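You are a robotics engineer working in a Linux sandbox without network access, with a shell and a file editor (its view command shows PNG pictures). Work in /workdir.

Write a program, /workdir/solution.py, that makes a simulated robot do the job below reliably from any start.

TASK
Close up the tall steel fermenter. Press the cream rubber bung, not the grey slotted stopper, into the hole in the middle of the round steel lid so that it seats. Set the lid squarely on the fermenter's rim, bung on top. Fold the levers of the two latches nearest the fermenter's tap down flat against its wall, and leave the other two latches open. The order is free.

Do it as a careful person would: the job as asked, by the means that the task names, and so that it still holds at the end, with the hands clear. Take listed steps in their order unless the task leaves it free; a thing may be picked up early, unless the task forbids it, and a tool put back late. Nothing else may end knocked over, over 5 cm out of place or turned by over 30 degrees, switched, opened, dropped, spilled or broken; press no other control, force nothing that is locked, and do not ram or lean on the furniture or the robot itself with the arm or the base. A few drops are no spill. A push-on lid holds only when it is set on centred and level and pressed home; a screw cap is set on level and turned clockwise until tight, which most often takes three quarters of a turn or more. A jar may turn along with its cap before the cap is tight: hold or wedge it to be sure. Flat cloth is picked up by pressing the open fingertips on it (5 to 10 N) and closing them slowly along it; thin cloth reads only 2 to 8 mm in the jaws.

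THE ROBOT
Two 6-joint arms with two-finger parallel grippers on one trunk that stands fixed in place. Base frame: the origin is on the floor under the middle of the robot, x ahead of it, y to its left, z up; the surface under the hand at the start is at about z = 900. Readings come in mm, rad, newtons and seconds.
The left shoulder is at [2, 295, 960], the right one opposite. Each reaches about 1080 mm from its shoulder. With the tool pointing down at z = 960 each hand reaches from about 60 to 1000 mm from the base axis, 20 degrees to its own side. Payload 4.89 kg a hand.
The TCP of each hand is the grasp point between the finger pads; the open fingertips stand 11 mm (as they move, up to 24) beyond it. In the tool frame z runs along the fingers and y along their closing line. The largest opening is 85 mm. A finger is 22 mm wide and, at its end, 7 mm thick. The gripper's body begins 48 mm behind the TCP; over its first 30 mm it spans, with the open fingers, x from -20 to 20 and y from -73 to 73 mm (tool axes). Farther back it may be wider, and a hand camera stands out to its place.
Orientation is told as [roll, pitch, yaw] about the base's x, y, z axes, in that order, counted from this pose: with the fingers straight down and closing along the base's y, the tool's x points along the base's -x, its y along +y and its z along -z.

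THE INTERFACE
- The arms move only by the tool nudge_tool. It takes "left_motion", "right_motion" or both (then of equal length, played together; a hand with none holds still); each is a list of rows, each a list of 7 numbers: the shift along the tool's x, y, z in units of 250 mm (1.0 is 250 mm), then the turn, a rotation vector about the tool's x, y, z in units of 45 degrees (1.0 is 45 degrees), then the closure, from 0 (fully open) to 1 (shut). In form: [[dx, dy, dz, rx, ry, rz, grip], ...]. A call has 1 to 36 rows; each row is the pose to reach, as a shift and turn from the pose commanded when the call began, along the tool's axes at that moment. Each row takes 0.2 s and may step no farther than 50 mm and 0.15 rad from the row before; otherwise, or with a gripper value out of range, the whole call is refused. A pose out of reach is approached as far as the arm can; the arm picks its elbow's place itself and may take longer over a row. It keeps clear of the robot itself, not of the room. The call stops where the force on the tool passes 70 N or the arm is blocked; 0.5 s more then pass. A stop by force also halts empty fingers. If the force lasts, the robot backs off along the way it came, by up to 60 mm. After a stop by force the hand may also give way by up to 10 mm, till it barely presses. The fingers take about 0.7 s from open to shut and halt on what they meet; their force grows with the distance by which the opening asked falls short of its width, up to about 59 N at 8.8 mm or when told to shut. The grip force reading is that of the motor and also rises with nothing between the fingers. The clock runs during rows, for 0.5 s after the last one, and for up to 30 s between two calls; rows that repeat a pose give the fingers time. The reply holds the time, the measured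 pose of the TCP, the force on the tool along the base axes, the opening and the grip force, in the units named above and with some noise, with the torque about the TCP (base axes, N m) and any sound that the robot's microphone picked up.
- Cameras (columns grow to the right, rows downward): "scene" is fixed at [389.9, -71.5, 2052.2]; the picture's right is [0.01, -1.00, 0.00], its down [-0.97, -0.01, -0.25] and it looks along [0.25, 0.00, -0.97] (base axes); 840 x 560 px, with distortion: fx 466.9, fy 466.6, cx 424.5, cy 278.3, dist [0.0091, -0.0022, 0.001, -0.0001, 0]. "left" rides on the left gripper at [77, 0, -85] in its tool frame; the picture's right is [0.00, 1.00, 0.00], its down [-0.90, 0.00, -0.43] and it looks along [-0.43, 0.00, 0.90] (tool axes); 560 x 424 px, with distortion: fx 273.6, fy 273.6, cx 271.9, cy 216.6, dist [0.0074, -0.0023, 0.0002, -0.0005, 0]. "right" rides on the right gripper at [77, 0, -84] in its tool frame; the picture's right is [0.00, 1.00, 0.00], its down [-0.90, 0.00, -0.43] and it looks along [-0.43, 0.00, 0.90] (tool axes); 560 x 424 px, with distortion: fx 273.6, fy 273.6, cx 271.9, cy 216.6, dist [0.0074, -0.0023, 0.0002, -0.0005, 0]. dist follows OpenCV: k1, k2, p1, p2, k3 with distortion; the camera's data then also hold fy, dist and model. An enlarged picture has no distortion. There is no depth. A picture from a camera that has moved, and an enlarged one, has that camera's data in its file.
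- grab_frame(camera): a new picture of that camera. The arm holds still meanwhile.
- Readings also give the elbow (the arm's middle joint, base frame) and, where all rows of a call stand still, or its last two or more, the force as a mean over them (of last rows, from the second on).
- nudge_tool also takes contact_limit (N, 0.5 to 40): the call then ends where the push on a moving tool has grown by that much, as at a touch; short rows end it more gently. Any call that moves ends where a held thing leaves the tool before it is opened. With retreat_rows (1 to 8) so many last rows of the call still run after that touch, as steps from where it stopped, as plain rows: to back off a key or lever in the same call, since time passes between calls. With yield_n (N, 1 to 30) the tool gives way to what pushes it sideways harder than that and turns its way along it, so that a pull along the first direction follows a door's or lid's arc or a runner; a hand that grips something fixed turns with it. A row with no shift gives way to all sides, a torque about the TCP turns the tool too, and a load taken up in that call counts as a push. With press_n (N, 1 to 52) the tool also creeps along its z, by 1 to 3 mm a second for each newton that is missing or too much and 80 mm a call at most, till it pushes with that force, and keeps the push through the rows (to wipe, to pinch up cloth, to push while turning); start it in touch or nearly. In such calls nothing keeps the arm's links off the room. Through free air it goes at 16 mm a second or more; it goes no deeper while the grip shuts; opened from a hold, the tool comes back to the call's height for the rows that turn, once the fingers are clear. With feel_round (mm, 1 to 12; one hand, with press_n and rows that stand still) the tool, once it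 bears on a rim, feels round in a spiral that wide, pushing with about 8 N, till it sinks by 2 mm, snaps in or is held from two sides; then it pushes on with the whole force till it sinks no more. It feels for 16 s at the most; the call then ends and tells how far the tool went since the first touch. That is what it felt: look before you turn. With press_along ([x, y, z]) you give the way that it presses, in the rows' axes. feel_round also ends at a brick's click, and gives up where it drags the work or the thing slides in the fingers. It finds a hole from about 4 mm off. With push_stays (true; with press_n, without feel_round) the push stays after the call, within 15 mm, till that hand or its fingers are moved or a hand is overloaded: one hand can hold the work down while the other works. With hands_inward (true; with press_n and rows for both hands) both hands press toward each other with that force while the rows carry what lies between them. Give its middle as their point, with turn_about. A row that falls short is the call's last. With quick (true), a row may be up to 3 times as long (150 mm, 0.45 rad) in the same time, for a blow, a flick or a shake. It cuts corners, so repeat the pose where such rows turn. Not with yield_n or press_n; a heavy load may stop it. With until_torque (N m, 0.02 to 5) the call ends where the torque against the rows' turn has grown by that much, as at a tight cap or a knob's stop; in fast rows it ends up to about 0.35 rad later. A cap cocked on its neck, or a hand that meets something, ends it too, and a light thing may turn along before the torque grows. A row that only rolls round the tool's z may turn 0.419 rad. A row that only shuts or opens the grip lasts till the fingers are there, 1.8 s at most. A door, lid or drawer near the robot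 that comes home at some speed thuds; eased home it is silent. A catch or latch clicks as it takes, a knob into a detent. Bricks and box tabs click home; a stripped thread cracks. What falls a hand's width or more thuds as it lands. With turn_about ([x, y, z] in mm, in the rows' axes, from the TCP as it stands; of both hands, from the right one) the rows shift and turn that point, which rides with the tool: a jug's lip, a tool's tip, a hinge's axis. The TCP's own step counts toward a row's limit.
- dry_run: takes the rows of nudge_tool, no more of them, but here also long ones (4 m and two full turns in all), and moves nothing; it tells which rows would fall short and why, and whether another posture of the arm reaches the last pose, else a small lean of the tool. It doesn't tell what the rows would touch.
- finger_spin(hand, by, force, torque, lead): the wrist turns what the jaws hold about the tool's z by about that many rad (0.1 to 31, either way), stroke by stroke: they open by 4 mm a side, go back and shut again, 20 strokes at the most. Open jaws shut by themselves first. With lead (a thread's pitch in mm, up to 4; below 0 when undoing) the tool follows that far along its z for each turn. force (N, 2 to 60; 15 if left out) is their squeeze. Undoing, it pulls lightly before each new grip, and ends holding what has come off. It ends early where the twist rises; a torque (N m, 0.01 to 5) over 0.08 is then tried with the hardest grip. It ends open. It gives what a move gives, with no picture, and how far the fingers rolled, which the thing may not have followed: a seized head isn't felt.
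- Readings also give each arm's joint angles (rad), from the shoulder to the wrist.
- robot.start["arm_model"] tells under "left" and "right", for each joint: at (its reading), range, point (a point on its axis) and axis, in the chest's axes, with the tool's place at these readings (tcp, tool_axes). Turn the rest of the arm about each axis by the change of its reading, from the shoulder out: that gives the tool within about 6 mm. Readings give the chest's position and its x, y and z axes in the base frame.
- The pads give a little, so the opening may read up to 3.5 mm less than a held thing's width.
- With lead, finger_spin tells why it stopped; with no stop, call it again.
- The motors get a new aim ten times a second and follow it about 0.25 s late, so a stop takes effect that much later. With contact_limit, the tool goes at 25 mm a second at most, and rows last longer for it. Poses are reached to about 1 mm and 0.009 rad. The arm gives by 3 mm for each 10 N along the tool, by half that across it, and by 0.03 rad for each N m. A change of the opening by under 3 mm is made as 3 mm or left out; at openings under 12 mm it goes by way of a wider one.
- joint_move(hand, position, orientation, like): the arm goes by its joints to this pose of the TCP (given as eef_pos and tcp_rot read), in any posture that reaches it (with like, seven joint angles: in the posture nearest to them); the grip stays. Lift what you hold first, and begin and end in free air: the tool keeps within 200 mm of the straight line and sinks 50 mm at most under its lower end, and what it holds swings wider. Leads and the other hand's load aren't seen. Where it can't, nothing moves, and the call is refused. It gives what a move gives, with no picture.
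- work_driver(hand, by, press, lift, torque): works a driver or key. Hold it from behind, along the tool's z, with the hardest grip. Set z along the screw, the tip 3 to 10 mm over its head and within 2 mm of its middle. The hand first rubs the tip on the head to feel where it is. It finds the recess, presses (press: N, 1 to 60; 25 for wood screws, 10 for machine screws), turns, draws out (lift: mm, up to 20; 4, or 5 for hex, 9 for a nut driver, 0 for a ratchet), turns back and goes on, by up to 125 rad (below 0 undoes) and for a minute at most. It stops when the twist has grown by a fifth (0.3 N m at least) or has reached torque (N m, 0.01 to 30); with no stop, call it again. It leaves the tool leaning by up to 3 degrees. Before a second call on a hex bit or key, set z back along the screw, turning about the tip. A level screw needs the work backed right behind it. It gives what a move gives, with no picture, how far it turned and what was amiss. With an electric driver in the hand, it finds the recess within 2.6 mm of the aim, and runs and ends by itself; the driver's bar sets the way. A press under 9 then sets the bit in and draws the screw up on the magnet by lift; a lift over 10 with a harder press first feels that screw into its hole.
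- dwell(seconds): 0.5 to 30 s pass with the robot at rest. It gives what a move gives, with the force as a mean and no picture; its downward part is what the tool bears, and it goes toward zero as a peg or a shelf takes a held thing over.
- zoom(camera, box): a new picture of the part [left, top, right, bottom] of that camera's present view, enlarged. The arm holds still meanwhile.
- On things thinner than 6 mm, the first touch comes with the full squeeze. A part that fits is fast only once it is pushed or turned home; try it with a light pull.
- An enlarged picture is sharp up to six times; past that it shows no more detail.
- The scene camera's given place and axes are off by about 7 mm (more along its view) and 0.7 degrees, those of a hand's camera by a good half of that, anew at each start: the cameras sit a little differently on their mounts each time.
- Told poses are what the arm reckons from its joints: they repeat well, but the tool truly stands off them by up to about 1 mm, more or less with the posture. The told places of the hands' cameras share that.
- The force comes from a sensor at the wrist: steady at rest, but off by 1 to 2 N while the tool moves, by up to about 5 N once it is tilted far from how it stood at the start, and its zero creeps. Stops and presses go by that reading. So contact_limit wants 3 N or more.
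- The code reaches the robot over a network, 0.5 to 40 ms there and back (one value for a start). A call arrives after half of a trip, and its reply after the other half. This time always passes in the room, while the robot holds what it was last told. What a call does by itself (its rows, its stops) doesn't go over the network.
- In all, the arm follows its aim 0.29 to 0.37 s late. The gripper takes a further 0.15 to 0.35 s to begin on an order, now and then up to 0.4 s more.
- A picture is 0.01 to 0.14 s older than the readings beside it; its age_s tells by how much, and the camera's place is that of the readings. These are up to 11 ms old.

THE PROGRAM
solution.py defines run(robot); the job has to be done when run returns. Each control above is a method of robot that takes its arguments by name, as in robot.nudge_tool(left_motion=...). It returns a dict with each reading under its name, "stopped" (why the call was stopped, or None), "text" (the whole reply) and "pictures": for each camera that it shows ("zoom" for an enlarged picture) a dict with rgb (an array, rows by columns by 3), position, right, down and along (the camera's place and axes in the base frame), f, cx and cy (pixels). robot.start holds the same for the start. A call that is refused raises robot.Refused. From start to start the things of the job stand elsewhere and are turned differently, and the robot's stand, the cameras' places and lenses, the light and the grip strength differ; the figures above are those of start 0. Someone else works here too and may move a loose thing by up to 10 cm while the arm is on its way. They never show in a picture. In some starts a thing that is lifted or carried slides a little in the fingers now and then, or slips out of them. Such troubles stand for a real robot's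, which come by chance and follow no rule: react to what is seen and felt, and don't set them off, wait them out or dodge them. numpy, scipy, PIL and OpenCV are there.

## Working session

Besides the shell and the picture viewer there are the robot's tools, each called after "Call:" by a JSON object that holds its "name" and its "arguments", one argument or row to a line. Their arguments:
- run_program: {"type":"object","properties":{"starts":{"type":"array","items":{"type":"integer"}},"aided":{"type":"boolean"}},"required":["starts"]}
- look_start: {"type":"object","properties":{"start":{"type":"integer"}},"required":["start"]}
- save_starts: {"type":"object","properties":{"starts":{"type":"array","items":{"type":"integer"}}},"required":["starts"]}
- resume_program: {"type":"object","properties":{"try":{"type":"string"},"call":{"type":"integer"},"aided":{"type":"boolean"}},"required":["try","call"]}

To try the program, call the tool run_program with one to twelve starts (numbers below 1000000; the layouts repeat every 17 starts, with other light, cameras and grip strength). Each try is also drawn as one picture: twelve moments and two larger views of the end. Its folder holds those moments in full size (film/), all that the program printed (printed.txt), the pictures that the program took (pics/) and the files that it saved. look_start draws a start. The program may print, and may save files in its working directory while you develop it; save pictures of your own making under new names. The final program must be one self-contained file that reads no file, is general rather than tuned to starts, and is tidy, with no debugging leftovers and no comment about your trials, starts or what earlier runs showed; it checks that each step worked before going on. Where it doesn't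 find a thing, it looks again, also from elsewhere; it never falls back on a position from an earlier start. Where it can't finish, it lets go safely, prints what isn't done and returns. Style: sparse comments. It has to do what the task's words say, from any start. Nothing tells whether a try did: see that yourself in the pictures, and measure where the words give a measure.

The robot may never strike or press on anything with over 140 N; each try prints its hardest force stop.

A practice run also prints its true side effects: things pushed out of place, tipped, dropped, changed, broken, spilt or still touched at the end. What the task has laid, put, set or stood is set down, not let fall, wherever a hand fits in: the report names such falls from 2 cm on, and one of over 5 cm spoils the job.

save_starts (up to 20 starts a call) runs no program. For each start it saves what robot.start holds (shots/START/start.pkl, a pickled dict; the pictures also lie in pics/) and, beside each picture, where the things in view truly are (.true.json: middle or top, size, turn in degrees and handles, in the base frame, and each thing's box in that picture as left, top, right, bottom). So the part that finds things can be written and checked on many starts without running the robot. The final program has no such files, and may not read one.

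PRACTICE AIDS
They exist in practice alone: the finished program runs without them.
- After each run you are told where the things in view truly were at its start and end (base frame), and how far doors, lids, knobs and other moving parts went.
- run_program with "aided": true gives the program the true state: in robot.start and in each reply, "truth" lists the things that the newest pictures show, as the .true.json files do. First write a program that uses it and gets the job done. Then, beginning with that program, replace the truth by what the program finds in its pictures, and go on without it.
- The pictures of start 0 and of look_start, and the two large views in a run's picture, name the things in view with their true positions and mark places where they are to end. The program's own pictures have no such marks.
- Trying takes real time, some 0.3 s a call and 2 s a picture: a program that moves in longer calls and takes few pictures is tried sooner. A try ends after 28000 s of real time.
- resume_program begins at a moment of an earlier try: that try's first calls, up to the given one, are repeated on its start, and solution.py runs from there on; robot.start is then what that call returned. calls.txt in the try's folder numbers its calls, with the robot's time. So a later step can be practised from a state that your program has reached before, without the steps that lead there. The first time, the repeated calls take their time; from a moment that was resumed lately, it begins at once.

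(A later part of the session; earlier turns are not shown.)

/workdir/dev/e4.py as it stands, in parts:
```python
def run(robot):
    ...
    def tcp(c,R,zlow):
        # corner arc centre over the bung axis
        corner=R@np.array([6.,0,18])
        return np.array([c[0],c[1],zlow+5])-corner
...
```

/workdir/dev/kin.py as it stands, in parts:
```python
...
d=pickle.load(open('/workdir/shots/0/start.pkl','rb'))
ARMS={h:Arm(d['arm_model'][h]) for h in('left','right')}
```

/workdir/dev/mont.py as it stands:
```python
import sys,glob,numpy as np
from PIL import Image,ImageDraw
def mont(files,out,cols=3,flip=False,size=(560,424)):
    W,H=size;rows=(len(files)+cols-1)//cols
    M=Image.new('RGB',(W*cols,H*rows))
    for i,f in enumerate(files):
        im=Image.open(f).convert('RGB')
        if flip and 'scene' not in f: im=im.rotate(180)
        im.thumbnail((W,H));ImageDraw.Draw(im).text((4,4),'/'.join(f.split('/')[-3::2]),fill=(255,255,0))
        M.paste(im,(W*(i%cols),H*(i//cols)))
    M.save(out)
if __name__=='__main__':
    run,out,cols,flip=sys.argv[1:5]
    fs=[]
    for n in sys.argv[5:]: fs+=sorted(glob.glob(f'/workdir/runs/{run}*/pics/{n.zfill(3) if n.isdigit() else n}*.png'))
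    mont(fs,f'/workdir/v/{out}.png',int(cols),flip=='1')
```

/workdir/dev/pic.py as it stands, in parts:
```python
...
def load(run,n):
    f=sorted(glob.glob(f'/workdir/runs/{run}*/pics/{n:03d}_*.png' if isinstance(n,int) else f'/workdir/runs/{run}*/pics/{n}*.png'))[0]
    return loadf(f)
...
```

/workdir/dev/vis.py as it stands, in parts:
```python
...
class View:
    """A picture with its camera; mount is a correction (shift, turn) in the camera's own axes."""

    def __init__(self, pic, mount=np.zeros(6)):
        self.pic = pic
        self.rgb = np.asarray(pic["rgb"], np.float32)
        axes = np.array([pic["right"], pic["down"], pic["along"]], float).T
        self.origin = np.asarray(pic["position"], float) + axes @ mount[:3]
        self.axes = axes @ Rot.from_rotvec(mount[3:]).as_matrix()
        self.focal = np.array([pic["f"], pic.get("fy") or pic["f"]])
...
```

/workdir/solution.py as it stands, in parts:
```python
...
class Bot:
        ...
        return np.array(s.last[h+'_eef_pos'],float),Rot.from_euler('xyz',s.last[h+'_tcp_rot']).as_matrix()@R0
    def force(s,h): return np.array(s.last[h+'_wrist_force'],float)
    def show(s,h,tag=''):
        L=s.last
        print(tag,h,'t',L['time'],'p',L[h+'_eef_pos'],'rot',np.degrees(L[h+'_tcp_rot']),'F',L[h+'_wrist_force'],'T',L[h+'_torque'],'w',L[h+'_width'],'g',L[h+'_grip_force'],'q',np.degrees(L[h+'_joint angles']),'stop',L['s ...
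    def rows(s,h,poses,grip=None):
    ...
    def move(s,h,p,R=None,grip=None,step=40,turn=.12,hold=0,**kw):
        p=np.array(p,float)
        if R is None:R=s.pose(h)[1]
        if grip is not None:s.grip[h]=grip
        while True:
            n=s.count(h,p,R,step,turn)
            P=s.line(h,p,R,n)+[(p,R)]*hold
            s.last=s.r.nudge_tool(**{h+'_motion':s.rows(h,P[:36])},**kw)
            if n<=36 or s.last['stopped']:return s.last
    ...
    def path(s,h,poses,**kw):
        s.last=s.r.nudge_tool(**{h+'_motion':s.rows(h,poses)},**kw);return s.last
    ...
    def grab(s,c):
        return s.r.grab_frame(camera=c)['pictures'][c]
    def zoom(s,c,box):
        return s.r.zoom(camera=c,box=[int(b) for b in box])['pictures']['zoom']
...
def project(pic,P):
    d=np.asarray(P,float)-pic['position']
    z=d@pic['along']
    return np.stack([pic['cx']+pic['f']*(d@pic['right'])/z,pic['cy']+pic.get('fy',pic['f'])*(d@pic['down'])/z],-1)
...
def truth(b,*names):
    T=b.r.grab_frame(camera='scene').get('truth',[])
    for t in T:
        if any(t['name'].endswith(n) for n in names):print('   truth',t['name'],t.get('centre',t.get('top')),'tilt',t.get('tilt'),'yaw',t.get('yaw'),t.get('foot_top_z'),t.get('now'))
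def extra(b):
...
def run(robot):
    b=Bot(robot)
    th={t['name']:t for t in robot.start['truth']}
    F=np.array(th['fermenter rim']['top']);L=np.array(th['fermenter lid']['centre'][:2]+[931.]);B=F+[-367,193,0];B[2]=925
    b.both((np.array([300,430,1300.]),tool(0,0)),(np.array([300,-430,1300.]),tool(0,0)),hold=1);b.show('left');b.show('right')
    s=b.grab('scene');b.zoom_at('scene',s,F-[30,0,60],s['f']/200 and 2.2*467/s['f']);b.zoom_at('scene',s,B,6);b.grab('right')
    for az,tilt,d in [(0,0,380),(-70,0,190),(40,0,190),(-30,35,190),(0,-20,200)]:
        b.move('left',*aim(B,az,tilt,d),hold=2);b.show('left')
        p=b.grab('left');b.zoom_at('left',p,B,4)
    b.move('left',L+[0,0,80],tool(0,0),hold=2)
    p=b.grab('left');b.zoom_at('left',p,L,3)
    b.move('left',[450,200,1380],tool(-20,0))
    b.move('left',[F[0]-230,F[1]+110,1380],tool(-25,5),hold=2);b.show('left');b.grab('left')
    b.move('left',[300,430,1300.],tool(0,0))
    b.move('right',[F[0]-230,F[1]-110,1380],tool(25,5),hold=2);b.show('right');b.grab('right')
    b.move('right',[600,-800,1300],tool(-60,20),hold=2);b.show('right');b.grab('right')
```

```bash
cd /workdir/dev; python3 mont.py 005 a 3 1 '*_right' '*_left'; ls ../runs/005_start0/pics ../runs/003_start0/pics ../runs/005_start0/film
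```

```text
../runs/003_start0/pics:
000_left.json
000_left.png
000_right.json
000_right.png
000_scene.json
000_scene.png
030_left.json
030_left.png
034_right.json
034_right.png
035_zoom.json
035_zoom.png
038_zoom.json
038_zoom.png
045_zoom.json
045_zoom.png
049_zoom.json
049_zoom.png
050_scene.json
050_scene.png

../runs/005_start0/film:
00_53s.png
01_58s.png
02_63s.png
03_79s.png
04_85s.png
05_86s.png
06_89s.png
07_93s.png
08_99s.png
09_104s.png
10_107s.png
11_110s.png

../runs/005_start0/pics:
070_left.json
070_left.png
071_zoom.json
071_zoom.png
074_zoom.json
074_zoom.png
078_left.json
078_left.png
079_right.json
079_right.png
080_scene.json
080_scene.png
082_scene.json
082_scene.png
084_scene.json
084_scene.png
090_left.json
090_left.png
091_right.json
091_right.png
092_scene.json
092_scene.png
095_left.json
095_left.png
096_zoom.json
096_zoom.png
097_scene.json
097_scene.png
101_zoom.json
101_zoom.png
102_scene.json
102_scene.png
```

View /workdir/v/a.png

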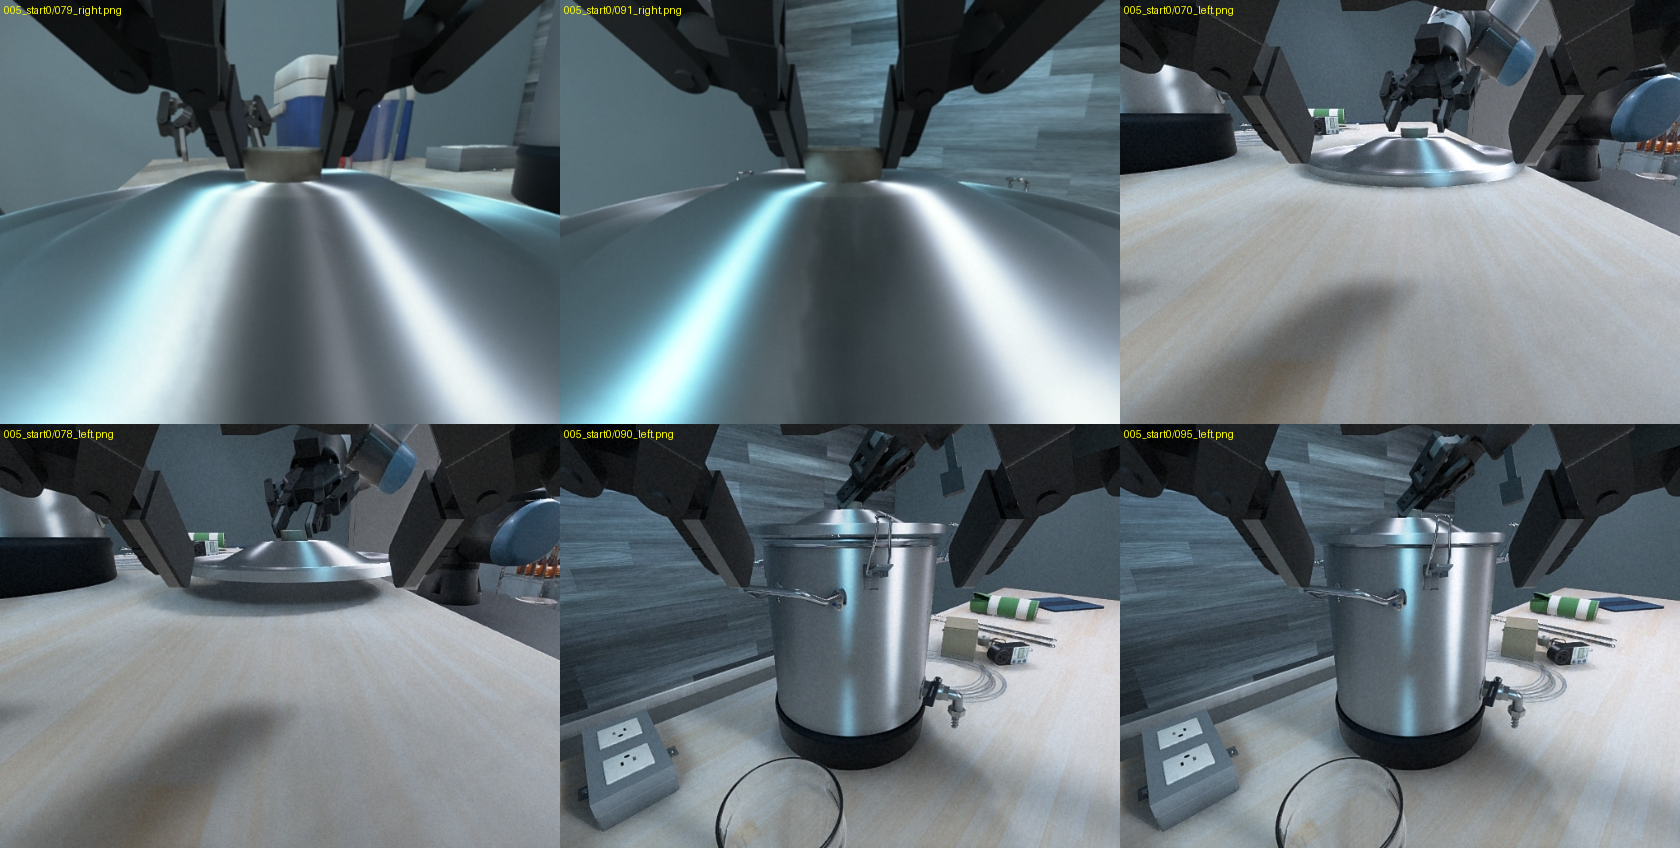

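```bash
cd /workdir/dev; cat > sol.py <<'EOF'
"""Closes the fermenter: seats the bung in the lid, sets the lid on the rim, folds the two latches by the tap."""
import cv2
import numpy as np
from scipy.optimize import least_squares
from scipy.spatial.transform import Rotation as Rot
np.set_printoptions(precision=1, suppress=True, linewidth=200)  #D

UP = np.array([0.0, 0.0, 1.0])
FLAT = np.array([1.0, 1.0, 0.0])

# Sizes of the things, in mm.
BENCH = np.array([650.0, 0.0, 900.0])
BUNG_HEIGHT, BUNG_RADIUS, BORE_RADIUS, BUNG_PROUD = 25.0, 17.7, 4.2, 12.5
LID_HEIGHT, LID_RADIUS, HOLE_RADIUS, LID_OVERLAP = 31.0, 134.0, 16.5, 6.0
RIM_HEIGHT, PIVOT_RADIUS, PIVOT_DEPTH = 317.0, 136.5, 34.0

# Opening before a grasp, and places in the tool frame.
READY = 60.0
BUNG_IN_HAND = np.array([0.0, 0.0, 12.0])
SHUT_TIP = np.array([0.0, 0.0, 24.0])
UPPER_CORNER = np.array([-11.0, 0.0, 24.0])
LOWER_CORNER = np.array([6.0, 0.0, 18.0])
LID_TILT, LATCH_TILT = 50.0, 45.0

# Views that fix a hand camera's mount: turn, tilt and the mark's place in the tool frame.
MOUNT_VIEWS = [(0, 0, (0, 0, 280)), (-55, 0, (0, 0, 140)), (-20, 0, (30, 95, 140)),
               (20, 0, (30, -95, 140)), (55, 0, (0, 0, 140)), (0, 40, (90, 0, 140))]


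class Trouble(Exception):
    pass


def radial(degrees):
    angle = np.radians(degrees)
    return np.stack([np.cos(angle), np.sin(angle), np.zeros_like(angle)], -1)


def azimuth(vector):
    return float(np.degrees(np.arctan2(vector[1], vector[0])))


def angle_between(a, b):
    return np.abs((a - b + 180) % 360 - 180)


def apart(a, b):
    return float(np.linalg.norm((a - b) * FLAT))


def at_height(point, z):
    return point * FLAT + z * UP


def tool(heading=0.0, tilt=0.0):
    """Tool axes with the fingers leaning by tilt from straight down toward heading."""
    return Rot.from_euler("yz", [-tilt, heading], degrees=True).as_matrix() @ np.diag([-1.0, 1.0, -1.0])


class View:
    """A picture with its camera; mount is a correction (shift, turn) in the camera's own axes."""

    def __init__(self, pic, mount=None):
        mount = np.zeros(6) if mount is None else mount
        axes = np.array([pic["right"], pic["down"], pic["along"]], float).T
        self.pic = pic
        self.size = np.array(pic["rgb"].shape[1::-1])
        self.origin = np.asarray(pic["position"], float) + axes @ mount[:3]
        self.axes = axes @ Rot.from_rotvec(mount[3:]).as_matrix()
        self.focal = np.array([pic["f"], pic.get("fy") or pic["f"]])
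        self.middle = np.array([pic["cx"], pic["cy"]])
        self.dist = np.zeros(5) if pic.get("dist") is None else np.asarray(pic["dist"], float)

    def project(self, points):
        c = (np.asarray(points, float) - self.origin) @ self.axes
        depth = np.maximum(c[..., 2], 1e-3)
        x, y = np.clip(c[..., 0] / depth, -2, 2), np.clip(c[..., 1] / depth, -2, 2)
        k1, k2, p1, p2, k3 = self.dist
        r2 = x * x + y * y
        gain = 1 + r2 * (k1 + r2 * (k2 + r2 * k3))
        bent = np.stack([x * gain + 2 * p1 * x * y + p2 * (r2 + 2 * x * x),
                         y * gain + 2 * p2 * x * y + p1 * (r2 + 2 * y * y)], -1)
        return bent * self.focal + self.middle

    def light(self, blur=0.7):
        return cv2.GaussianBlur(np.log(np.float32(self.pic["rgb"]).mean(-1) + 25), (0, 0), blur)

    def sample(self, image, points):
        uv = np.float32(self.project(points))
        return cv2.remap(image, uv[..., 0], uv[..., 1], cv2.INTER_LINEAR, borderMode=cv2.BORDER_REPLICATE)

    def holds(self, points):
        uv = self.project(points)
        return np.all((uv > 2) & (uv < self.size - 3), -1)

    def pixel_size(self, point):
        return max(float((point - self.origin) @ self.axes[:, 2]), 50.0) / self.focal[0]

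    def on_level(self, points, z):
        rays = points - self.origin
        return self.origin + rays * (z - self.origin[2]) / rays[..., 2:]

    def box(self, point, times):
        half = self.size / (2 * times)
        middle = np.clip(self.project(point), half, self.size - half)
        return [int(v) for v in (*(middle - half), *(middle + half))]


# An outline is a pair of arrays: points of a thing's edges and their level normals.

def circle(radius, z=0.0, start=0.0, end=360.0, count=48):
    normals = radial(np.linspace(start, end, count, endpoint=False))
    return radius * normals + z * UP, normals


def stroke(a, b, count=12):
    normal = np.cross(UP, np.subtract(b, a))
    return np.linspace(a, b, count), np.tile(normal / np.linalg.norm(normal), (count, 1))


def join(*outlines):
    return tuple(np.concatenate(part) for part in zip(*outlines))


def both_sides(outline):
    return join(outline, tuple(part * [1, -1, 1] for part in outline))


# Fittings as seen from the rim's centre when they point along x.
OPEN_LEVER = join(both_sides(stroke((146, 8.3, -30), (178, 8.3, -21.5))), stroke((179.3, -6, -21), (179.3, 6, -21), 8))
TAP_HANDLE = join(stroke((141, -28, -197), (141, -82, -197)), stroke((154, -28, -197), (154, -82, -197)))
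TAP_BODY = both_sides(join(stroke((135, 10.5, -212), (165, 10.5, -212)), stroke((170, 6.5, -215), (192, 6.5, -222))))


def rim_outline(away):
    return join(circle(129.5, -1, away - 110, away + 110, 150), circle(125.7, -1, away + 70, away + 290, 150))


def lid_outline(away):
    """The lid's edge, counted from its foot."""
    return join(circle(133.8, 7.8, away - 90, away + 90, 150), circle(LID_RADIUS, 0, away + 90, away + 270, 150))


def edge_strength(along, across, floor):
    """-1 to 1: how clearly the brightness changes along an edge's normal rather than across it."""
    return along / np.sqrt(along ** 2 + 2 * across ** 2 + floor ** 2)


def match(view, centre, outline, reach, grid, dark=False, floor=0.06, scales=(1.0,)):
    """Slides an outline over the level of centre; returns (place, score, scale) of the best fits, best first."""
    points, normals = outline
    flat = (view.on_level(centre + points, centre[2]) - centre)[:, :2]
    span = int(np.ceil(reach / grid))
    half = span + int(np.abs(flat).max() * max(scales) / grid) + 4
    steps = np.arange(-half, half + 1) * grid
    plane = centre + np.stack(np.broadcast_arrays(steps[:, None], steps[None, :], 0.0), -1)
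    pixel = view.pixel_size(centre)
    top = view.sample(view.light(max(0.7, 0.8 * grid / pixel)), plane)
    seen = view.holds(plane) * max(pixel, grid) / grid
    gx, gy = (np.float32(g * seen) for g in np.gradient(top))

    def scores(scale):
        total = np.zeros((2 * span + 1,) * 2, np.float32)
        for (i, j), (nx, ny, _) in zip(np.rint(flat * scale / grid).astype(int) + half - span, normals.tolist()):
            a, b = (g[i:i + 2 * span + 1, j:j + 2 * span + 1] for g in (gx, gy))
            strength = edge_strength(a * nx + b * ny, a * ny - b * nx, floor)
            total += strength if dark else np.abs(strength)
        return total / len(points)

    best, scale = max(((scores(s), s) for s in scales), key=lambda pair: pair[0].max())
    padded = np.pad(best, 1, mode="edge")
    peaks = np.argwhere(best >= cv2.dilate(best, np.ones((7, 7))))
    found = []
    for i, j in peaks[np.argsort(-best[tuple(peaks.T)])[:12]]:
        di, dj = (0.5 * (high - low) / max(2 * mid - low - high, 1e-6)
                  for low, mid, high in (padded[i:i + 3, j + 1], padded[i + 1, j:j + 3]))
        found.append((centre + grid * np.array([i - span + di, j - span + dj, 0]), float(best[i, j]), scale))
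    return found


def match_around(view, centre, outline, azimuths):
    """Scores an outline at each of these turns about the upright through centre."""
    turns = Rot.from_euler("z", -np.reshape(azimuths, (-1, 1)), degrees=True).as_matrix()
    points, normals = centre + outline[0] @ turns, outline[1] @ turns
    light, step = view.light(), view.pixel_size(centre)
    along, across = ((view.sample(light, points + step * way) - view.sample(light, points - step * way)) / 2
                     for way in (normals, np.cross(UP, normals)))
    return np.abs(edge_strength(along, across, 0.06)).mean(-1)


def grid_for(view, centre, reach):
    return max(0.5 * view.pixel_size(centre), reach / 500, 0.1)


def find_hole(view, centre, reach):
    """Places of round black holes of the lid's size, likeliest first."""
    fine = reach < 10
    grid = grid_for(view, centre, reach) * (1 if fine else 1.6)
    scales = np.arange(0.92, 1.09, 0.01) if fine else (0.98, 1.02)
    fits = match(view, centre, circle(HOLE_RADIUS, count=64 if fine else 24), reach, grid, True, 0.15, scales)
    print("    hole", reach, [(p, round(s, 2), round(k, 3)) for p, s, k in fits[:2]])  #D
    return [place for place, score, _ in fits if score > 0.72]


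def find_bung(view, centre, reach):
    """Places of pale round tops with a round bore and no slot, likeliest first."""
    fine = reach < 10
    grid = grid_for(view, centre, reach)
    bores = match(view, centre, circle(BORE_RADIUS, count=48 if fine else 12), reach, grid, True, 0.15,
                  np.arange(0.9, 1.16, 0.05) if fine else (1.05,))
    fits = []
    for place, bore, _ in bores[:1 if fine else None]:
        rounded, edge, scale = match(view, place, circle(BUNG_RADIUS), 2, min(grid, 1), floor=0.03,
                                     scales=np.arange(0.94, 1.07, 0.01) if fine else (0.98, 1.02))[0]
        fits.append((bore * edge, (place + rounded) / 2, bore, edge, scale, rounded - place, face(view, place)))
    fits.sort(key=lambda fit: -fit[0])
    print("    bung", reach, [(f[1], round(f[2], 2), round(f[3], 2), round(f[4], 3), f[5], f[6]) for f in fits[:2]])  #D
    return [fit[1] for fit in fits if fit[0] > 0.35]


def face(view, place):
    ring = place + np.stack([circle(radius)[0] for radius in (8, 10.5, 13)])
    colours = view.sample(np.float32(view.pic["rgb"]), ring).mean(0)
    return np.r_[np.median(colours, 0), colours.mean(-1).min(), np.percentile(view.pic["rgb"].mean(-1), [50, 90])]


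def find_rim(view, centre, reach):
    fits = match(view, centre, circle(128, count=72), reach, 3, scales=(0.98, 1.0, 1.02))
    print("    rim", [(p, round(s, 2), round(k, 3)) for p, s, k in fits[:2]])  #D
    return [place for place, score, _ in fits if score > 0.6]


class Link:
    """The robot, with its latest readings and all it has heard."""

    def __init__(self, robot):
        self.robot, self.reply, self.sounds = robot, robot.start, []

    def call(self, name, **arguments):
        self.reply = getattr(self.robot, name)(**arguments)
        self.sounds += [line for line in self.reply["text"].splitlines() if line.startswith("heard")]
        if self.reply["stopped"] and "as much as was asked" not in self.reply["stopped"]: print("  STOP", self.reply["time"], self.reply["stopped"])  #D
        for line in self.reply["text"].splitlines():  #D
            if line.startswith("heard"): print("  ", self.reply["time"], line)  #D
        return self.reply["stopped"]

    def heard(self, sound):
        return any(sound in line for line in self.sounds)

    def picture(self, camera, mount=None):
        reply = self.robot.grab_frame(camera=camera)  #D
        self.truth(reply)  #D
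        return View(reply["pictures"][camera], mount)  #D
        return View(self.robot.grab_frame(camera=camera)["pictures"][camera], mount)

    def enlarged(self, camera, box, mount=None):
        reply = self.robot.zoom(camera=camera, box=box)  #D
        self.truth(reply)  #D
        return View(reply["pictures"]["zoom"], mount)  #D
        return View(self.robot.zoom(camera=camera, box=box)["pictures"]["zoom"], mount)

    def truth(self, reply):  #D
        seen = self.__dict__.setdefault("seen", {})  #D
        for t in reply.get("truth", []):  #D
            if t["name"] in ("drilled bung", "fermenter lid", "fermenter rim"):  #D
                state = (t.get("centre", t.get("top")), t.get("tilt"), t.get("foot_top_z"))  #D
                if seen.get(t["name"]) != state: print("      TRUE", reply["time"], t["name"], *state)  #D
                seen[t["name"]] = state  #D
  #D

class Arm:
    def __init__(self, link, name):
        start = link.robot.start
        self.link, self.name = link, name
        self.side = 1 if name == "left" else -1
        self.base = np.add(start["arm_model"][name]["point"][0], start["chest position"])
        self.home = np.array([300.0, 430.0 * self.side, 1300.0])
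        self.grip = 1 - min(self.reading("width") / 85, 1.0)
        self.mount = None

    def reading(self, key):
        return np.array(self.link.reply[f"{self.name}_{key}"], float)

    @property
    def position(self):
        return self.reading("eef_pos")

    @property
    def axes(self):
        return Rot.from_euler("xyz", self.reading("tcp_rot")).as_matrix() @ tool()

    def bearing(self, point):
        return azimuth(point - self.base)

    def follow(self, poses, **options):
        """Runs through the poses in one call; returns why it stopped early, if it did."""
        origin, frame = self.position, self.axes
        rows = [[*map(float, (position - origin) @ frame / 250),
                 *map(float, Rot.from_matrix(frame.T @ axes).as_rotvec() / (np.pi / 4)), float(self.grip)]
                for position, axes in poses]
        return self.link.call("nudge_tool", **{f"{self.name}_motion": rows}, **options)

    def go(self, position, axes=None, step=40.0, turn=0.12, **options):
        """Moves straight to a pose and settles there; returns why it stopped early, if it did."""
        axes = self.axes if axes is None else axes
        for _ in range(4):
            origin, frame = self.position, self.axes
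            twist = Rot.from_matrix(frame.T @ axes).as_rotvec()
            count = int(max(np.linalg.norm(position - origin) / step, np.linalg.norm(twist) / turn)) + 1
            shares = np.minimum(np.arange(1, count + 3) / count, 1)[:36]
            stop = self.follow([(origin + (position - origin) * share,
                                 frame @ Rot.from_rotvec(twist * share).as_matrix()) for share in shares], **options)
            if stop or shares[-1] == 1:
                break
        if not stop and np.linalg.norm(self.position - position) > 3: print("  SHORT", self.name, position, self.position)  #D
        return stop

    def lift(self, height, **options):
        return self.go(self.position + height * UP, **options)

    def lower_to_touch(self, position, axes, force=4.0):
        """Creeps down to position; tells whether it met something on the way."""
        return bool(self.go(position, axes, step=2.5, contact_limit=force))

    def jaws(self, opening):
        self.grip = 1 - opening / 85
        self.follow([(self.position, self.axes)] * 3)
        return float(self.reading("width"))

    def steady_force(self):
        self.link.call("dwell", seconds=0.5)
        return self.reading("wrist_force")

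    def park(self):
        if np.linalg.norm(self.position - self.home) > 10:
            if self.position[2] < self.home[2] - 200:
                self.go(at_height(self.position, self.home[2] - 180))
            self.go(self.home, tool())

    def sight(self, finder, guess, reach=130):
        """Finds a mark in the hand camera, first in the whole picture, then enlarged; gives place and view."""
        wide = self.link.picture(self.name, self.mount)
        for place in finder(wide, guess, reach)[:3]:
            near = self.link.enlarged(self.name, wide.box(place, 4), self.mount)
            for exact in finder(near, place, 4)[:1]:
                return exact, near
        return None, None

    def show(self, tag):  #D
        r = self.reading  #D
        print(f"  {tag} t={self.link.reply['time']}", self.name, r("eef_pos"), np.degrees(r("tcp_rot")), "F", r("wrist_force"), "T", 100 * r("torque"), "w", r("width"), "g", r("grip_force"))  #D
  #D

class Job:
    def __init__(self, robot):
        self.link = Link(robot)
        self.left, self.right = Arm(self.link, "left"), Arm(self.link, "right")
        self.table = BENCH[2]
        self.rim = self.lid = self.bung = None

    def park(self):
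        self.left.park()
        self.right.park()

    def use(self, arm):
        (self.right if arm is self.left else self.left).park()
        return arm

    def arm_for(self, point):
        return self.use(self.left if point[1] > 0 else self.right)

    def keep_off(self, position, distance=300.0):
        """The nearest place that is at least this far from the fermenter's axis."""
        return position + max(distance - apart(position, self.rim), 0) * radial(azimuth(position - self.rim))

    # Looking

    def overviews(self):
        self.park()
        yield self.link.picture("scene")
        for arm in (self.left, self.right):
            for x, y in ((420, 0), (420, 250 * arm.side)):
                arm.go(np.array([x, y, self.table + 480]), tool(0, 5))
                yield self.link.picture(arm.name, arm.mount)
            arm.park()
        yield self.link.picture("scene")

    def search(self, finder, height, what):
        for view in self.overviews():
            for place in finder(view, at_height(BENCH, self.table + height), 600)[:1]:
                return place
        raise Trouble(f"{what} was not found")

    def fix_mount(self, arm, finder, guess):
        """Sights one mark from several sides and solves for the camera's mount and the mark's place."""
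        sights = []
        for turn, tilt, where in MOUNT_VIEWS:
            axes = tool(arm.bearing(guess) + turn, tilt)
            arm.go(self.keep_off(guess - axes @ where), axes)
            place, view = arm.sight(finder, guess)
            if place is not None:
                sights.append((view.pic, view.project(place)))
                guess = place
            elif not sights:
                return None

        def misses(x):
            views = [(View(pic, x[:6]), uv) for pic, uv in sights]
            return np.concatenate([(view.project(x[6:]) - uv) * view.pixel_size(x[6:]) / 0.3 for view, uv in views]
                                  + [x[:3] / 4, x[3:6] / 0.008])

        fit = least_squares(misses, np.r_[np.zeros(6), guess], x_scale=[1] * 3 + [0.002] * 3 + [1] * 3)
        print("  MOUNT", arm.name, len(sights), fit.x[:3], np.degrees(fit.x[3:6]), "mark", fit.x[6:], "res", np.abs(fit.fun).max().round(2))  #D
        if len(sights) >= 5 and np.abs(fit.fun).max() < 4:
            arm.mount = fit.x[:6]
            return fit.x[6:]
        return guess

    def prepare(self, arm, finder, height, guess, what):
        """Makes sure that the arm's camera is fixed; returns the mark's place."""
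        for _ in range(4):
            if arm.mount is not None:
                return guess
            place = self.fix_mount(arm, finder, guess)
            guess = self.search(finder, height, what) if place is None else place
        raise Trouble(f"{what} could not be measured")

    def hover(self, arm, finder, height, guess, what):
        """Brings the open hand just above a mark and returns its exact place."""
        arm.jaws(READY)
        for _ in range(5):
            guess = at_height(guess, self.table + height)
            for clearance in (170, 65):
                if clearance < 100 or apart(arm.position, guess) > 20:
                    arm.go(guess + clearance * UP, tool())
                    place, _ = arm.sight(finder, guess)
                    if place is None or (clearance < 100 and apart(place, guess) > 15):
                        break
                    guess = place
            else:
                return guess
            arm.lift(100)
            guess = self.search(finder, height, what) if place is None else place
        raise Trouble(f"{what} could not be reached")

    # The bung

    def pick_bung(self, arm):
        self.bung = self.hover(arm, find_bung, BUNG_HEIGHT, self.bung, "the bung")
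        if arm.go(self.bung - tool() @ BUNG_IN_HAND, tool(), step=10, contact_limit=6):
            arm.lift(60)
            return False
        width = arm.jaws(0)
        arm.show("bung gripped")  #D
        self.held_bung(arm)  #D
        if abs(width - 2 * BUNG_RADIUS) > 4:
            arm.jaws(READY)
            arm.lift(60)
            return False
        return True

    def held_bung(self, arm):
        """The place of the held bung's top in the tool frame."""
        place, _ = arm.sight(find_bung, arm.position + arm.axes @ BUNG_IN_HAND, 15)
        print("  held", None if place is None else (place - arm.position) @ arm.axes)  #D
        return None if place is None else (place - arm.position) @ arm.axes

    def insert_bung(self, arm):
        carry = self.table + LID_HEIGHT + BUNG_HEIGHT + BUNG_IN_HAND[2] + 12
        arm.go(at_height(arm.position, carry), tool(), step=15)
        arm.show("bung lifted")  #D
        self.held_bung(arm)  #D
        for _ in range(4):
            arm.go(at_height(self.lid, carry) + [45, 0, 0], tool(), step=20)
            hole, _ = arm.sight(find_hole, self.lid)
            held = self.held_bung(arm)
            arm.show("bung carried")  #D
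            if held is None or hole is None:
                return False
            moved, self.lid = apart(hole, self.lid), hole
            if moved > 15:
                continue
            seat = hole + BUNG_PROUD * UP - tool() @ held
            arm.go(at_height(seat, carry - 5), tool(), step=15)
            arm.go(at_height(seat, carry - 7), tool())
            arm.show("above hole")  #D
            arm.lower_to_touch(seat - 2 * UP, tool())
            arm.show(f"inserted {seat}")  #D
            if arm.position[2] < seat[2] + 4:
                arm.jaws(READY)
                arm.lift(45)
                self.bung = hole + BUNG_PROUD * UP
                return True
            arm.go(at_height(arm.position, carry), tool())
        return False

    def press_bung(self, arm):
        self.bung = self.hover(arm, find_bung, LID_HEIGHT + BUNG_PROUD, self.bung, "the bung")
        arm.jaws(0)
        touch = self.bung - tool() @ SHUT_TIP
        arm.go(touch + 8 * UP, tool(), step=15)
        arm.lower_to_touch(touch - 5 * UP, tool())
        arm.show(f"touch {touch}")  #D
        self.link.sounds.clear()
        for force in (30, 35, 40, 45, 52):  #D
            arm.follow([(arm.position, tool())] * 6, press_n=force)  #D
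            arm.show(f"press {force}")  #D
            if self.link.heard("snap"): break  #D
        arm.follow([(arm.position, tool())] * 8, press_n=52)
        arm.show("pressed")  #D
        arm.go(touch + 30 * UP, tool())
        return self.link.heard("snap")

    def seat_bung(self):
        self.lid = self.search(find_hole, LID_HEIGHT, "the lid")
        self.bung = self.search(find_bung, BUNG_HEIGHT, "the bung")
        arm = self.arm_for(self.bung)
        self.lid = self.prepare(arm, find_hole, LID_HEIGHT, self.lid, "the lid")
        self.table = self.lid[2] - LID_HEIGHT
        for _ in range(3):
            if self.pick_bung(arm) and self.insert_bung(arm):
                print("  SNAP", self.press_bung(arm))  #D
                return
            if arm.grip == 1: break
        raise Trouble("the bung did not go in")

    # The lid

    def fermenter_view(self):
        wide = self.link.picture("scene")
        return self.link.enlarged("scene", wide.box(self.rim - 50 * UP, 560 / wide.pixel_size(self.rim) ** -1 and wide.size[1] * wide.pixel_size(self.rim) / 520))

    def measure_fermenter(self):
        """Rim, tap and latches as the scene camera sees them."""
        self.park()
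        view = self.fermenter_view()
        centre = at_height(self.rim, self.table + RIM_HEIGHT)
        place, score, scale = match(view, centre, rim_outline(azimuth(centre - view.origin)), 25, 0.5,
                                    scales=np.arange(0.97, 1.031, 0.005))[0]
        self.seen_rim = view.origin + (place - view.origin) / scale
        turns = np.arange(0, 360, 0.25)
        levers = match_around(view, self.seen_rim, OPEN_LEVER, turns).reshape(4, -1).mean(0)
        taps = np.prod([match_around(view, self.seen_rim, part, turns) for part in (TAP_HANDLE, TAP_BODY)], 0)
        tap = turns[taps.argmax()]
        self.latches = sorted(turns[levers.argmax()] + np.arange(4) * 90, key=lambda a: angle_between(a, tap))
        print("  RIM", place, round(score, 2), round(scale, 3), self.seen_rim, "levers", levers.max().round(2), "tap", tap, taps.max().round(2), taps[angle_between(turns, tap) > 25].max().round(2), np.array(self.latches))  #D
        self.rim = place

    def lid_offset(self, foot):
        """How far the lid, with its foot this high over the rim, is off the rim's centre."""
        view = self.fermenter_view()
        centre = self.seen_rim + foot * UP
        place, score, scale = match(view, centre, lid_outline(azimuth(centre - view.origin)), 35, 0.5,
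                                    scales=np.arange(0.985, 1.016, 0.005))[0]
        print("  LID", round(foot, 1), place - centre, round(score, 2), round(scale, 3))  #D
        return place - centre

    def pick_lid(self, arm):
        height = LID_HEIGHT + BUNG_PROUD
        self.bung = self.prepare(arm, find_bung, height, self.bung, "the bung")
        self.bung = self.hover(arm, find_bung, height, self.bung, "the bung")
        self.lid = self.bung - BUNG_PROUD * UP
        axes = tool(arm.bearing(self.lid) - 20 * arm.side, LID_TILT)
        touch = self.lid + 4 * UP - axes @ LOWER_CORNER
        arm.go(touch + 45 * UP, axes)
        arm.go(touch + 8 * UP, axes, step=10, contact_limit=6)
        arm.lower_to_touch(touch - 6 * UP, axes, 3)
        arm.show(f"lid touch {touch}")  #D
        arm.go(at_height(touch, arm.position[2] + 4.2), axes)
        empty = arm.steady_force()
        arm.jaws(0)
        held = (self.lid - LID_HEIGHT * UP - arm.position) @ arm.axes
        arm.show("lid gripped")  #D
        self.link.picture(arm.name)  #D
        arm.lift(15, step=4)
        weight = (empty - arm.steady_force())[2]
        arm.show(f"lid lifted {weight:.1f}")  #D
        self.link.picture(arm.name)  #D
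        return held if weight > 2.5 else None

    def place_lid(self, arm, held):
        axes = tool(arm.bearing(self.rim), LID_TILT)
        rim = at_height(self.rim, self.table + RIM_HEIGHT)
        foot = self.keep_off(arm.position + arm.axes @ held, 360)
        if arm.go(foot - arm.axes @ held, step=15): return False
        if arm.go(at_height(foot, rim[2] + 42) - axes @ held, axes, step=25, turn=0.08): return False
        arm.show("lid up")  #D
        self.link.picture(arm.name)  #D
        for height in (42, 10, 10):
            if arm.go(rim + height * UP - axes @ held, axes, step=20): return False
            arm.show("lid over")  #D
            foot = arm.position + arm.axes @ held
            rim = at_height(foot - self.lid_offset(foot[2] - rim[2]), rim[2])
            if arm.go(rim + height * UP - axes @ held, axes, step=10): return False
        self.link.picture(arm.name)  #D
        arm.lower_to_touch(rim - (LID_OVERLAP + 8) * UP - axes @ held, axes, 7)
        foot = arm.position + arm.axes @ held
        arm.show(f"lid down {foot}")  #D
        self.rim = at_height(foot - self.lid_offset(-LID_OVERLAP), foot[2] + LID_OVERLAP)
        arm.jaws(READY)
        arm.lift(40)
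        arm.park()
        self.lid_offset(-LID_OVERLAP)
        return True

    def set_lid(self):
        self.measure_fermenter()
        arm = self.arm_for(self.rim)
        held = self.pick_lid(arm)
        if held is None or not self.place_lid(arm, held):
            self.link.picture(arm.name); self.link.picture("scene")  #D
            raise Trouble("the lid was lost")

    # The latches

    def fold(self, latch):
        out = radial(latch)
        arm = self.arm_for(out)
        axes = tool(latch - 180, LATCH_TILT)
        pivot = self.rim + PIVOT_RADIUS * out - PIVOT_DEPTH * UP

        def at(angle, radius=38.0):
            way = radial(angle)
            return pivot + radius * (way[0] * out + way[1] * UP) - axes @ UPPER_CORNER

        arm.grip = 1.0
        arm.go(at(35, 44) + 50 * out + 30 * UP, axes)
        arm.go(at(35, 44), axes, step=10, contact_limit=6)
        free = arm.steady_force()
        self.link.sounds.clear()
        log = []  #D
        for angle in (25, 10, -5, -20, -35, -47, -55, -61, -66, -70, -74):
            arm.go(at(angle), axes, step=3)
            log.append((angle, float(round((arm.reading("wrist_force") - free) @ out, 1)), float(round((arm.reading("wrist_force") - free)[2], 1))))  #D
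            if self.link.heard("click"):
                break
        print("  FOLD", latch, log)  #D
        arm.go(arm.position + 50 * out, step=10)
        arm.lift(100)
        arm.park()

    def close_latches(self):
        for latch in self.latches[:2]:
            self.fold(latch)
        print("  LEVERS", match_around(self.fermenter_view(), self.seen_rim, OPEN_LEVER, self.latches) * 100)  #D


def run(robot):
    job = Job(robot)
    try:
        job.rim = job.search(find_rim, RIM_HEIGHT, "the fermenter")
        job.seat_bung()
        job.set_lid()
        job.close_latches()
    except (Trouble, robot.Refused) as trouble:
        print("Not done:", trouble)
EOF
sed -i 's|560 / wide.pixel_size(self.rim) \*\* -1 and ||' sol.py
cat > build.sh <<'EOF'
#!/bin/bash
# build.sh d : debugging build (prints go to log.txt);  build.sh f : final build
cd /workdir/dev
if [ "$1" = d ]; then
  { cat sol.py; cat <<'PY'


import builtins
_log = open("log.txt", "w")
def print(*a):
    builtins.print(*a, file=_log, flush=True)
    if str(a[0]).startswith(("Not done", "  STOP", "  SHORT", "!")): builtins.print(*a)
PY
  } > ../solution.py
else grep -v '#D$' sol.py > ../solution.py; fi
python3 -m py_compile ../solution.py && rm -rf ../__pycache__
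EOF
chmod +x build.sh; ./build.sh d; python3 - <<'EOF'
import sys;sys.path.insert(0,'/workdir/dev')
import numpy as np,sol,base,pickle,json,time
print(np.abs(sol.tool(30,50)-base.tool(30,50)).max())
T=json.load(open('T.json'))
for s in (0,4,13):
    d=pickle.load(open(f'/workdir/shots/{s}/start.pkl','rb'));v=sol.View(d['pictures']['scene']);t=time.time()
    print(T[str(s)])
    sol.find_rim(v,np.array([650,0,1217.]),600);sol.find_hole(v,np.array([650,0,931.]),600);sol.find_bung(v,np.array([650,0,925.]),600);print(time.time()-t)
print(d.keys())
EOF
```

```text
0.0
{'F': [867.0, -63.0, 1217.0], 'L': [474.0, -51.0, 931], 'B': [500.0, 130.0, 925]}
    rim [(array([ 864.5,  -64.9, 1217. ]), 0.84, 1.02), (array([ 781.6,  -84.8, 1217. ]), 0.52, 1.02)]
    hole 600 [(array([460.2, -51.1, 931. ]), 0.93, 0.98), (array([ 710.9, -562.6,  931. ]), 0.62, 0.98)]
    bung 600 [(array([487.8, 132.8, 925. ]), 0.9, 0.96, 0.98, array([-1. , -0.6,  0. ]), array([203.5, 215.7, 216.9, 208.7, 102.7, 224. ])), (array([ 781.3, -602.5,  925. ]), 0.77, 0.74, 1.02, array([-2.5, -2.5,  0. ]), array([ 49.7,  48.3,  49.1,  35. , 102.7, 224. ]))]
0.5227012634277344
{'F': [867.0, 37.0, 1217.0], 'L': [439.0, 16.0, 931], 'B': [500.0, 230.0, 925]}
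    rim [(array([ 878.1,   54.1, 1217. ]), 0.81, 0.98), (array([ 730.,  585., 1217.]), 0.49, 0.98)]
    hole 600 [(array([449. ,  28.8, 931. ]), 0.89, 0.98), (array([921. , 136.7, 931. ]), 0.68, 0.98)]
    bung 600 [(array([509.3, 242.1, 925. ]), 0.81, 0.83, 0.98, array([-0.6, -0.8,  0. ]), array([189.9, 202.7, 191.9, 111.9,  91. , 209. ])), (array([ 130.7, -322.4,  925. ]), 0.84, 0.6, 0.98, array([-0.4, -2.5,  0. ]), array([ 41.5,  43.9,  44. ,  15.2,  91. , 209. ]))]
0.4404335021972656
{'F': [867.0, -13.0, 1217.0], 'L': [453.0, -108.0, 931], 'B': [500.0, 180.0, 925]}
    rim [(array([ 872.6,   -1.7, 1217. ]), 0.86, 1.0), (array([ 809.9,   -2.5, 1217. ]), 0.54, 1.0)]
    hole 600 [(array([ 465.7, -102.7,  931. ]), 0.92, 0.98), (array([ 773.9, -426.6,  931. ]), 0.5, 0.98)]
    bung 600 [(array([507.8, 183.6, 925. ]), 0.84, 0.85, 0.98, array([-0.1, -0.5,  0. ]), array([230.5, 240.7, 236.6, 234. , 151.3, 224. ])), (array([225.8, -37.2, 925. ]), 0.67, 0.58, 0.98, array([ 2.5, -0.2,  0. ]), array([ 69.6,  75.5,  75. ,  38.7, 151.3, 224. ]))]
0.45156359672546387
dict_keys(['stopped', 'text', 'time', 'left_eef_pos', 'left_tcp_rot', 'left_wrist_force', 'left_torque', 'left_width', 'left_grip_force', 'left_joint angles', 'left_elbow', 'right_eef_pos', 'right_tcp_rot', 'right_wrist_force', 'right_torque', 'right_width', 'right_grip_force', 'right_joint angles', 'right_elbow', 'chest position', 'chest axes', 'pictures', 'arm_model'])
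```

Call:
{"name": "run_program", "arguments": {
  "starts": [1,4],
  "aided": true
}}

```text
start 1: the program crashed; ended at 6 s after 3 calls; force stops 0; side effects: none; picture: runs/009_start1/film.png
truly, at the start (base frame, mm): fermenter lid middle [421.0, -137.0, 915.0], turned 2.0 degrees; fermenter rim top [817.0, -63.0, 1217.0], turned -90.0 degrees; front right lid latch middle [729.0, -191.0, 1188.0], turned to 100.0 degrees (shut 0.0, open 100.0); front left lid latch middle [689.0, 25.0, 1188.0], turned to 100.0 degrees (shut 0.0, open 100.0); front left latch bail middle [681.0, 31.0, 1227.0], turned to -118.0 degrees (shut 0.0, open -118.0); front right latch bail middle [723.0, -199.0, 1227.0], turned to -118.0 degrees (shut 0.0, open -118.0)
truly, at the end (base frame, mm): fermenter lid middle [421.0, -137.0, 915.0], turned 2.0 degrees; fermenter rim top [817.0, -63.0, 1217.0], turned -90.0 degrees; front right lid latch middle [729.0, -191.0, 1188.0], turned to 100.0 degrees (shut 0.0, open 100.0); front left lid latch middle [689.0, 25.0, 1188.0], turned to 100.0 degrees (shut 0.0, open 100.0)
truly, parts that move: front right lid latch turns from 0 (shut) to 100 (open) degrees: 100 at the start, 100 to 100 on the way, 100 at the end; front left lid latch turns from 0 (shut) to 100 (open) degrees: 100 at the start, 100 to 100 on the way, 100 at the end; front left latch bail turns from 0 (shut) to -118 (open) degrees: -118 at the start, -118 to -118 on the way, -118 at the end; front right latch bail turns from 0 (shut) to -118 (open) degrees: -118 at the start, -118 to -118 on the way, -118 at the end
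Traceback (most recent call last):
  File "solution.py", line 651, in run
    job.rim = job.search(find_rim, RIM_HEIGHT, "the fermenter")
              ~~~~~~~~~~^^^^^^^^^^^^^^^^^^^^^^^^^^^^^^^^^^^^^^^
  File "solution.py", line 389, in search
    for view in self.overviews():
                ~~~~~~~~~~~~~~^^
  File "solution.py", line 380, in overviews
    yield self.link.picture("scene")
          ~~~~~~~~~~~~~~~~~^^^^^^^^^
  File "solution.py", line 252, in picture
    self.truth(reply)  #D
    ~~~~~~~~~~^^^^^^^
  File "solution.py", line 267, in truth
    if seen.get(t["name"]) != state: print("      TRUE", reply["time"], t["name"], *state)  #D
                                                         ~~~~~^^^^^^^^
KeyError: 'time'

start 4: the program crashed; ended at 5 s after 3 calls; force stops 0; side effects: none; picture: runs/009_start4/film.png
truly, at the start (base frame, mm): fermenter lid middle [439.0, 16.0, 915.0], turned -93.0 degrees; fermenter rim top [867.0, 37.0, 1217.0], turned -90.0 degrees; front right lid latch middle [779.0, -91.0, 1188.0], turned to 100.0 degrees (shut 0.0, open 100.0); front left lid latch middle [739.0, 125.0, 1188.0], turned to 100.0 degrees (shut 0.0, open 100.0); front left latch bail middle [731.0, 131.0, 1227.0], turned to -118.0 degrees (shut 0.0, open -118.0); front right latch bail middle [773.0, -99.0, 1227.0], turned to -118.0 degrees (shut 0.0, open -118.0)
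truly, at the end (base frame, mm): fermenter lid middle [439.0, 16.0, 915.0], turned -93.0 degrees; fermenter rim top [867.0, 37.0, 1217.0], turned -90.0 degrees; front right lid latch middle [779.0, -91.0, 1188.0], turned to 100.0 degrees (shut 0.0, open 100.0); front left lid latch middle [739.0, 125.0, 1188.0], turned to 100.0 degrees (shut 0.0, open 100.0)
truly, parts that move: front right lid latch turns from 0 (shut) to 100 (open) degrees: 100 at the start, 100 to 100 on the way, 100 at the end; front left lid latch turns from 0 (shut) to 100 (open) degrees: 100 at the start, 100 to 100 on the way, 100 at the end; front left latch bail turns from 0 (shut) to -118 (open) degrees: -118 at the start, -118 to -118 on the way, -118 at the end; front right latch bail turns from 0 (shut) to -118 (open) degrees: -118 at the start, -118 to -118 on the way, -118 at the end
Traceback (most recent call last):
  File "solution.py", line 651, in run
    job.rim = job.search(find_rim, RIM_HEIGHT, "the fermenter")
              ~~~~~~~~~~^^^^^^^^^^^^^^^^^^^^^^^^^^^^^^^^^^^^^^^
  File "solution.py", line 389, in search
    for view in self.overviews():
                ~~~~~~~~~~~~~~^^
  File "solution.py", line 380, in overviews
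    yield self.link.picture("scene")
          ~~~~~~~~~~~~~~~~~^^^^^^^^^
  File "solution.py", line 252, in picture
    self.truth(reply)  #D
    ~~~~~~~~~~^^^^^^^
  File "solution.py", line 267, in truth
    if seen.get(t["name"]) != state: print("      TRUE", reply["time"], t["name"], *state)  #D
                                                         ~~~~~^^^^^^^^
KeyError: 'time'
```

```bash
cd /workdir/dev; sed -i 's|print("      TRUE", reply\["time"\]|print("      TRUE", self.reply["time"]|' sol.py; ./build.sh d
```

```text
(no output)
```

Call:
{"name": "run_program", "arguments": {
  "starts": [1,4],
  "aided": true
}}

```text
start 1: the program ran to its end; ended at 44 s after 42 calls; force stops 0; side effects: bung is still touched; picture: runs/010_start1/film.png
truly, at the start (base frame, mm): fermenter lid middle [421.0, -137.0, 915.0], turned 2.0 degrees; fermenter rim top [817.0, -63.0, 1217.0], turned -90.0 degrees; front right lid latch middle [729.0, -191.0, 1188.0], turned to 100.0 degrees (shut 0.0, open 100.0); front left lid latch middle [689.0, 25.0, 1188.0], turned to 100.0 degrees (shut 0.0, open 100.0); front left latch bail middle [681.0, 31.0, 1227.0], turned to -118.0 degrees (shut 0.0, open -118.0); front right latch bail middle [723.0, -199.0, 1227.0], turned to -118.0 degrees (shut 0.0, open -118.0)
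truly, at the end (base frame, mm): fermenter lid middle [421.0, -137.0, 915.0], turned 2.0 degrees; fermenter rim top [817.0, -63.0, 1217.0], turned -90.0 degrees; front right lid latch middle [729.0, -191.0, 1188.0], turned to 100.0 degrees (shut 0.0, open 100.0); front left lid latch middle [689.0, 25.0, 1188.0], turned to 100.0 degrees (shut 0.0, open 100.0); drilled bung middle [466.0, -136.0, 957.0], turned -90.0 degrees; fermenter valve lever middle [663.0, -69.0, 1019.0], turned to 0.0 degrees (shut 0.0, open 90.0); fermenter middle [788.0, -73.0, 1058.0], turned -71.0 degrees; pint glass middle [640.0, 180.0, 975.0], turned -90.0 degrees; front right latch bail middle [723.0, -199.0, 1227.0], turned to -118.0 degrees (shut 0.0, open -118.0); return hose middle [770.0, -321.0, 905.0]; front left latch bail middle [681.0, 31.0, 1227.0], turned to -118.0 degrees (shut 0.0, open -118.0); feed hose middle [783.0, -327.0, 913.0]; temperature controller middle [693.0, -519.0, 926.0], turned -84.0 degrees
truly, parts that move: front right lid latch turns from 0 (shut) to 100 (open) degrees: 100 at the start, 100 to 100 on the way, 100 at the end; front left lid latch turns from 0 (shut) to 100 (open) degrees: 100 at the start, 100 to 100 on the way, 100 at the end; front left latch bail turns from 0 (shut) to -118 (open) degrees: -118 at the start, -118 to -118 on the way, -118 at the end; front right latch bail turns from 0 (shut) to -118 (open) degrees: -118 at the start, -118 to -118 on the way, -118 at the end; fermenter valve lever turns from 0 (shut) to 90 (open) degrees: 0 at the start, 0 to 0 on the way, 0 at the end; back left lid latch turns from 0 (shut) to 100 (open) degrees: 100 at the start, 100 to 100 on the way, 100 at the end
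Not done: the bung did not go in

start 4: the program ran to its end; ended at 41 s after 40 calls; force stops 0; side effects: bung is still touched; picture: runs/010_start4/film.png
truly, at the start (base frame, mm): fermenter lid middle [439.0, 16.0, 915.0], turned -93.0 degrees; fermenter rim top [867.0, 37.0, 1217.0], turned -90.0 degrees; front right lid latch middle [779.0, -91.0, 1188.0], turned to 100.0 degrees (shut 0.0, open 100.0); front left lid latch middle [739.0, 125.0, 1188.0], turned to 100.0 degrees (shut 0.0, open 100.0); front left latch bail middle [731.0, 131.0, 1227.0], turned to -118.0 degrees (shut 0.0, open -118.0); front right latch bail middle [773.0, -99.0, 1227.0], turned to -118.0 degrees (shut 0.0, open -118.0)
truly, at the end (base frame, mm): fermenter lid middle [439.0, 16.0, 915.0], turned -93.0 degrees; fermenter rim top [867.0, 37.0, 1217.0], turned -90.0 degrees; front right lid latch middle [779.0, -91.0, 1188.0], turned to 100.0 degrees (shut 0.0, open 100.0); front left lid latch middle [739.0, 125.0, 1188.0], turned to 100.0 degrees (shut 0.0, open 100.0); drilled bung middle [484.0, 15.0, 955.0], turned -90.0 degrees; fermenter valve lever middle [713.0, 31.0, 1019.0], turned to 0.0 degrees (shut 0.0, open 90.0); pint glass middle [690.0, 280.0, 975.0], turned -90.0 degrees; front left latch bail middle [731.0, 131.0, 1227.0], turned to -118.0 degrees (shut 0.0, open -118.0); fermenter middle [838.0, 27.0, 1058.0], turned -71.0 degrees; front right latch bail middle [773.0, -99.0, 1227.0], turned to -118.0 degrees (shut 0.0, open -118.0); return hose middle [820.0, -221.0, 905.0]; feed hose middle [833.0, -227.0, 913.0]
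truly, parts that move: front right lid latch turns from 0 (shut) to 100 (open) degrees: 100 at the start, 100 to 100 on the way, 100 at the end; front left lid latch turns from 0 (shut) to 100 (open) degrees: 100 at the start, 100 to 100 on the way, 100 at the end; front left latch bail turns from 0 (shut) to -118 (open) degrees: -118 at the start, -118 to -118 on the way, -118 at the end; front right latch bail turns from 0 (shut) to -118 (open) degrees: -118 at the start, -118 to -118 on the way, -118 at the end; fermenter valve lever turns from 0 (shut) to 90 (open) degrees: 0 at the start, 0 to 0 on the way, 0 at the end
Not done: the bung did not go in
```

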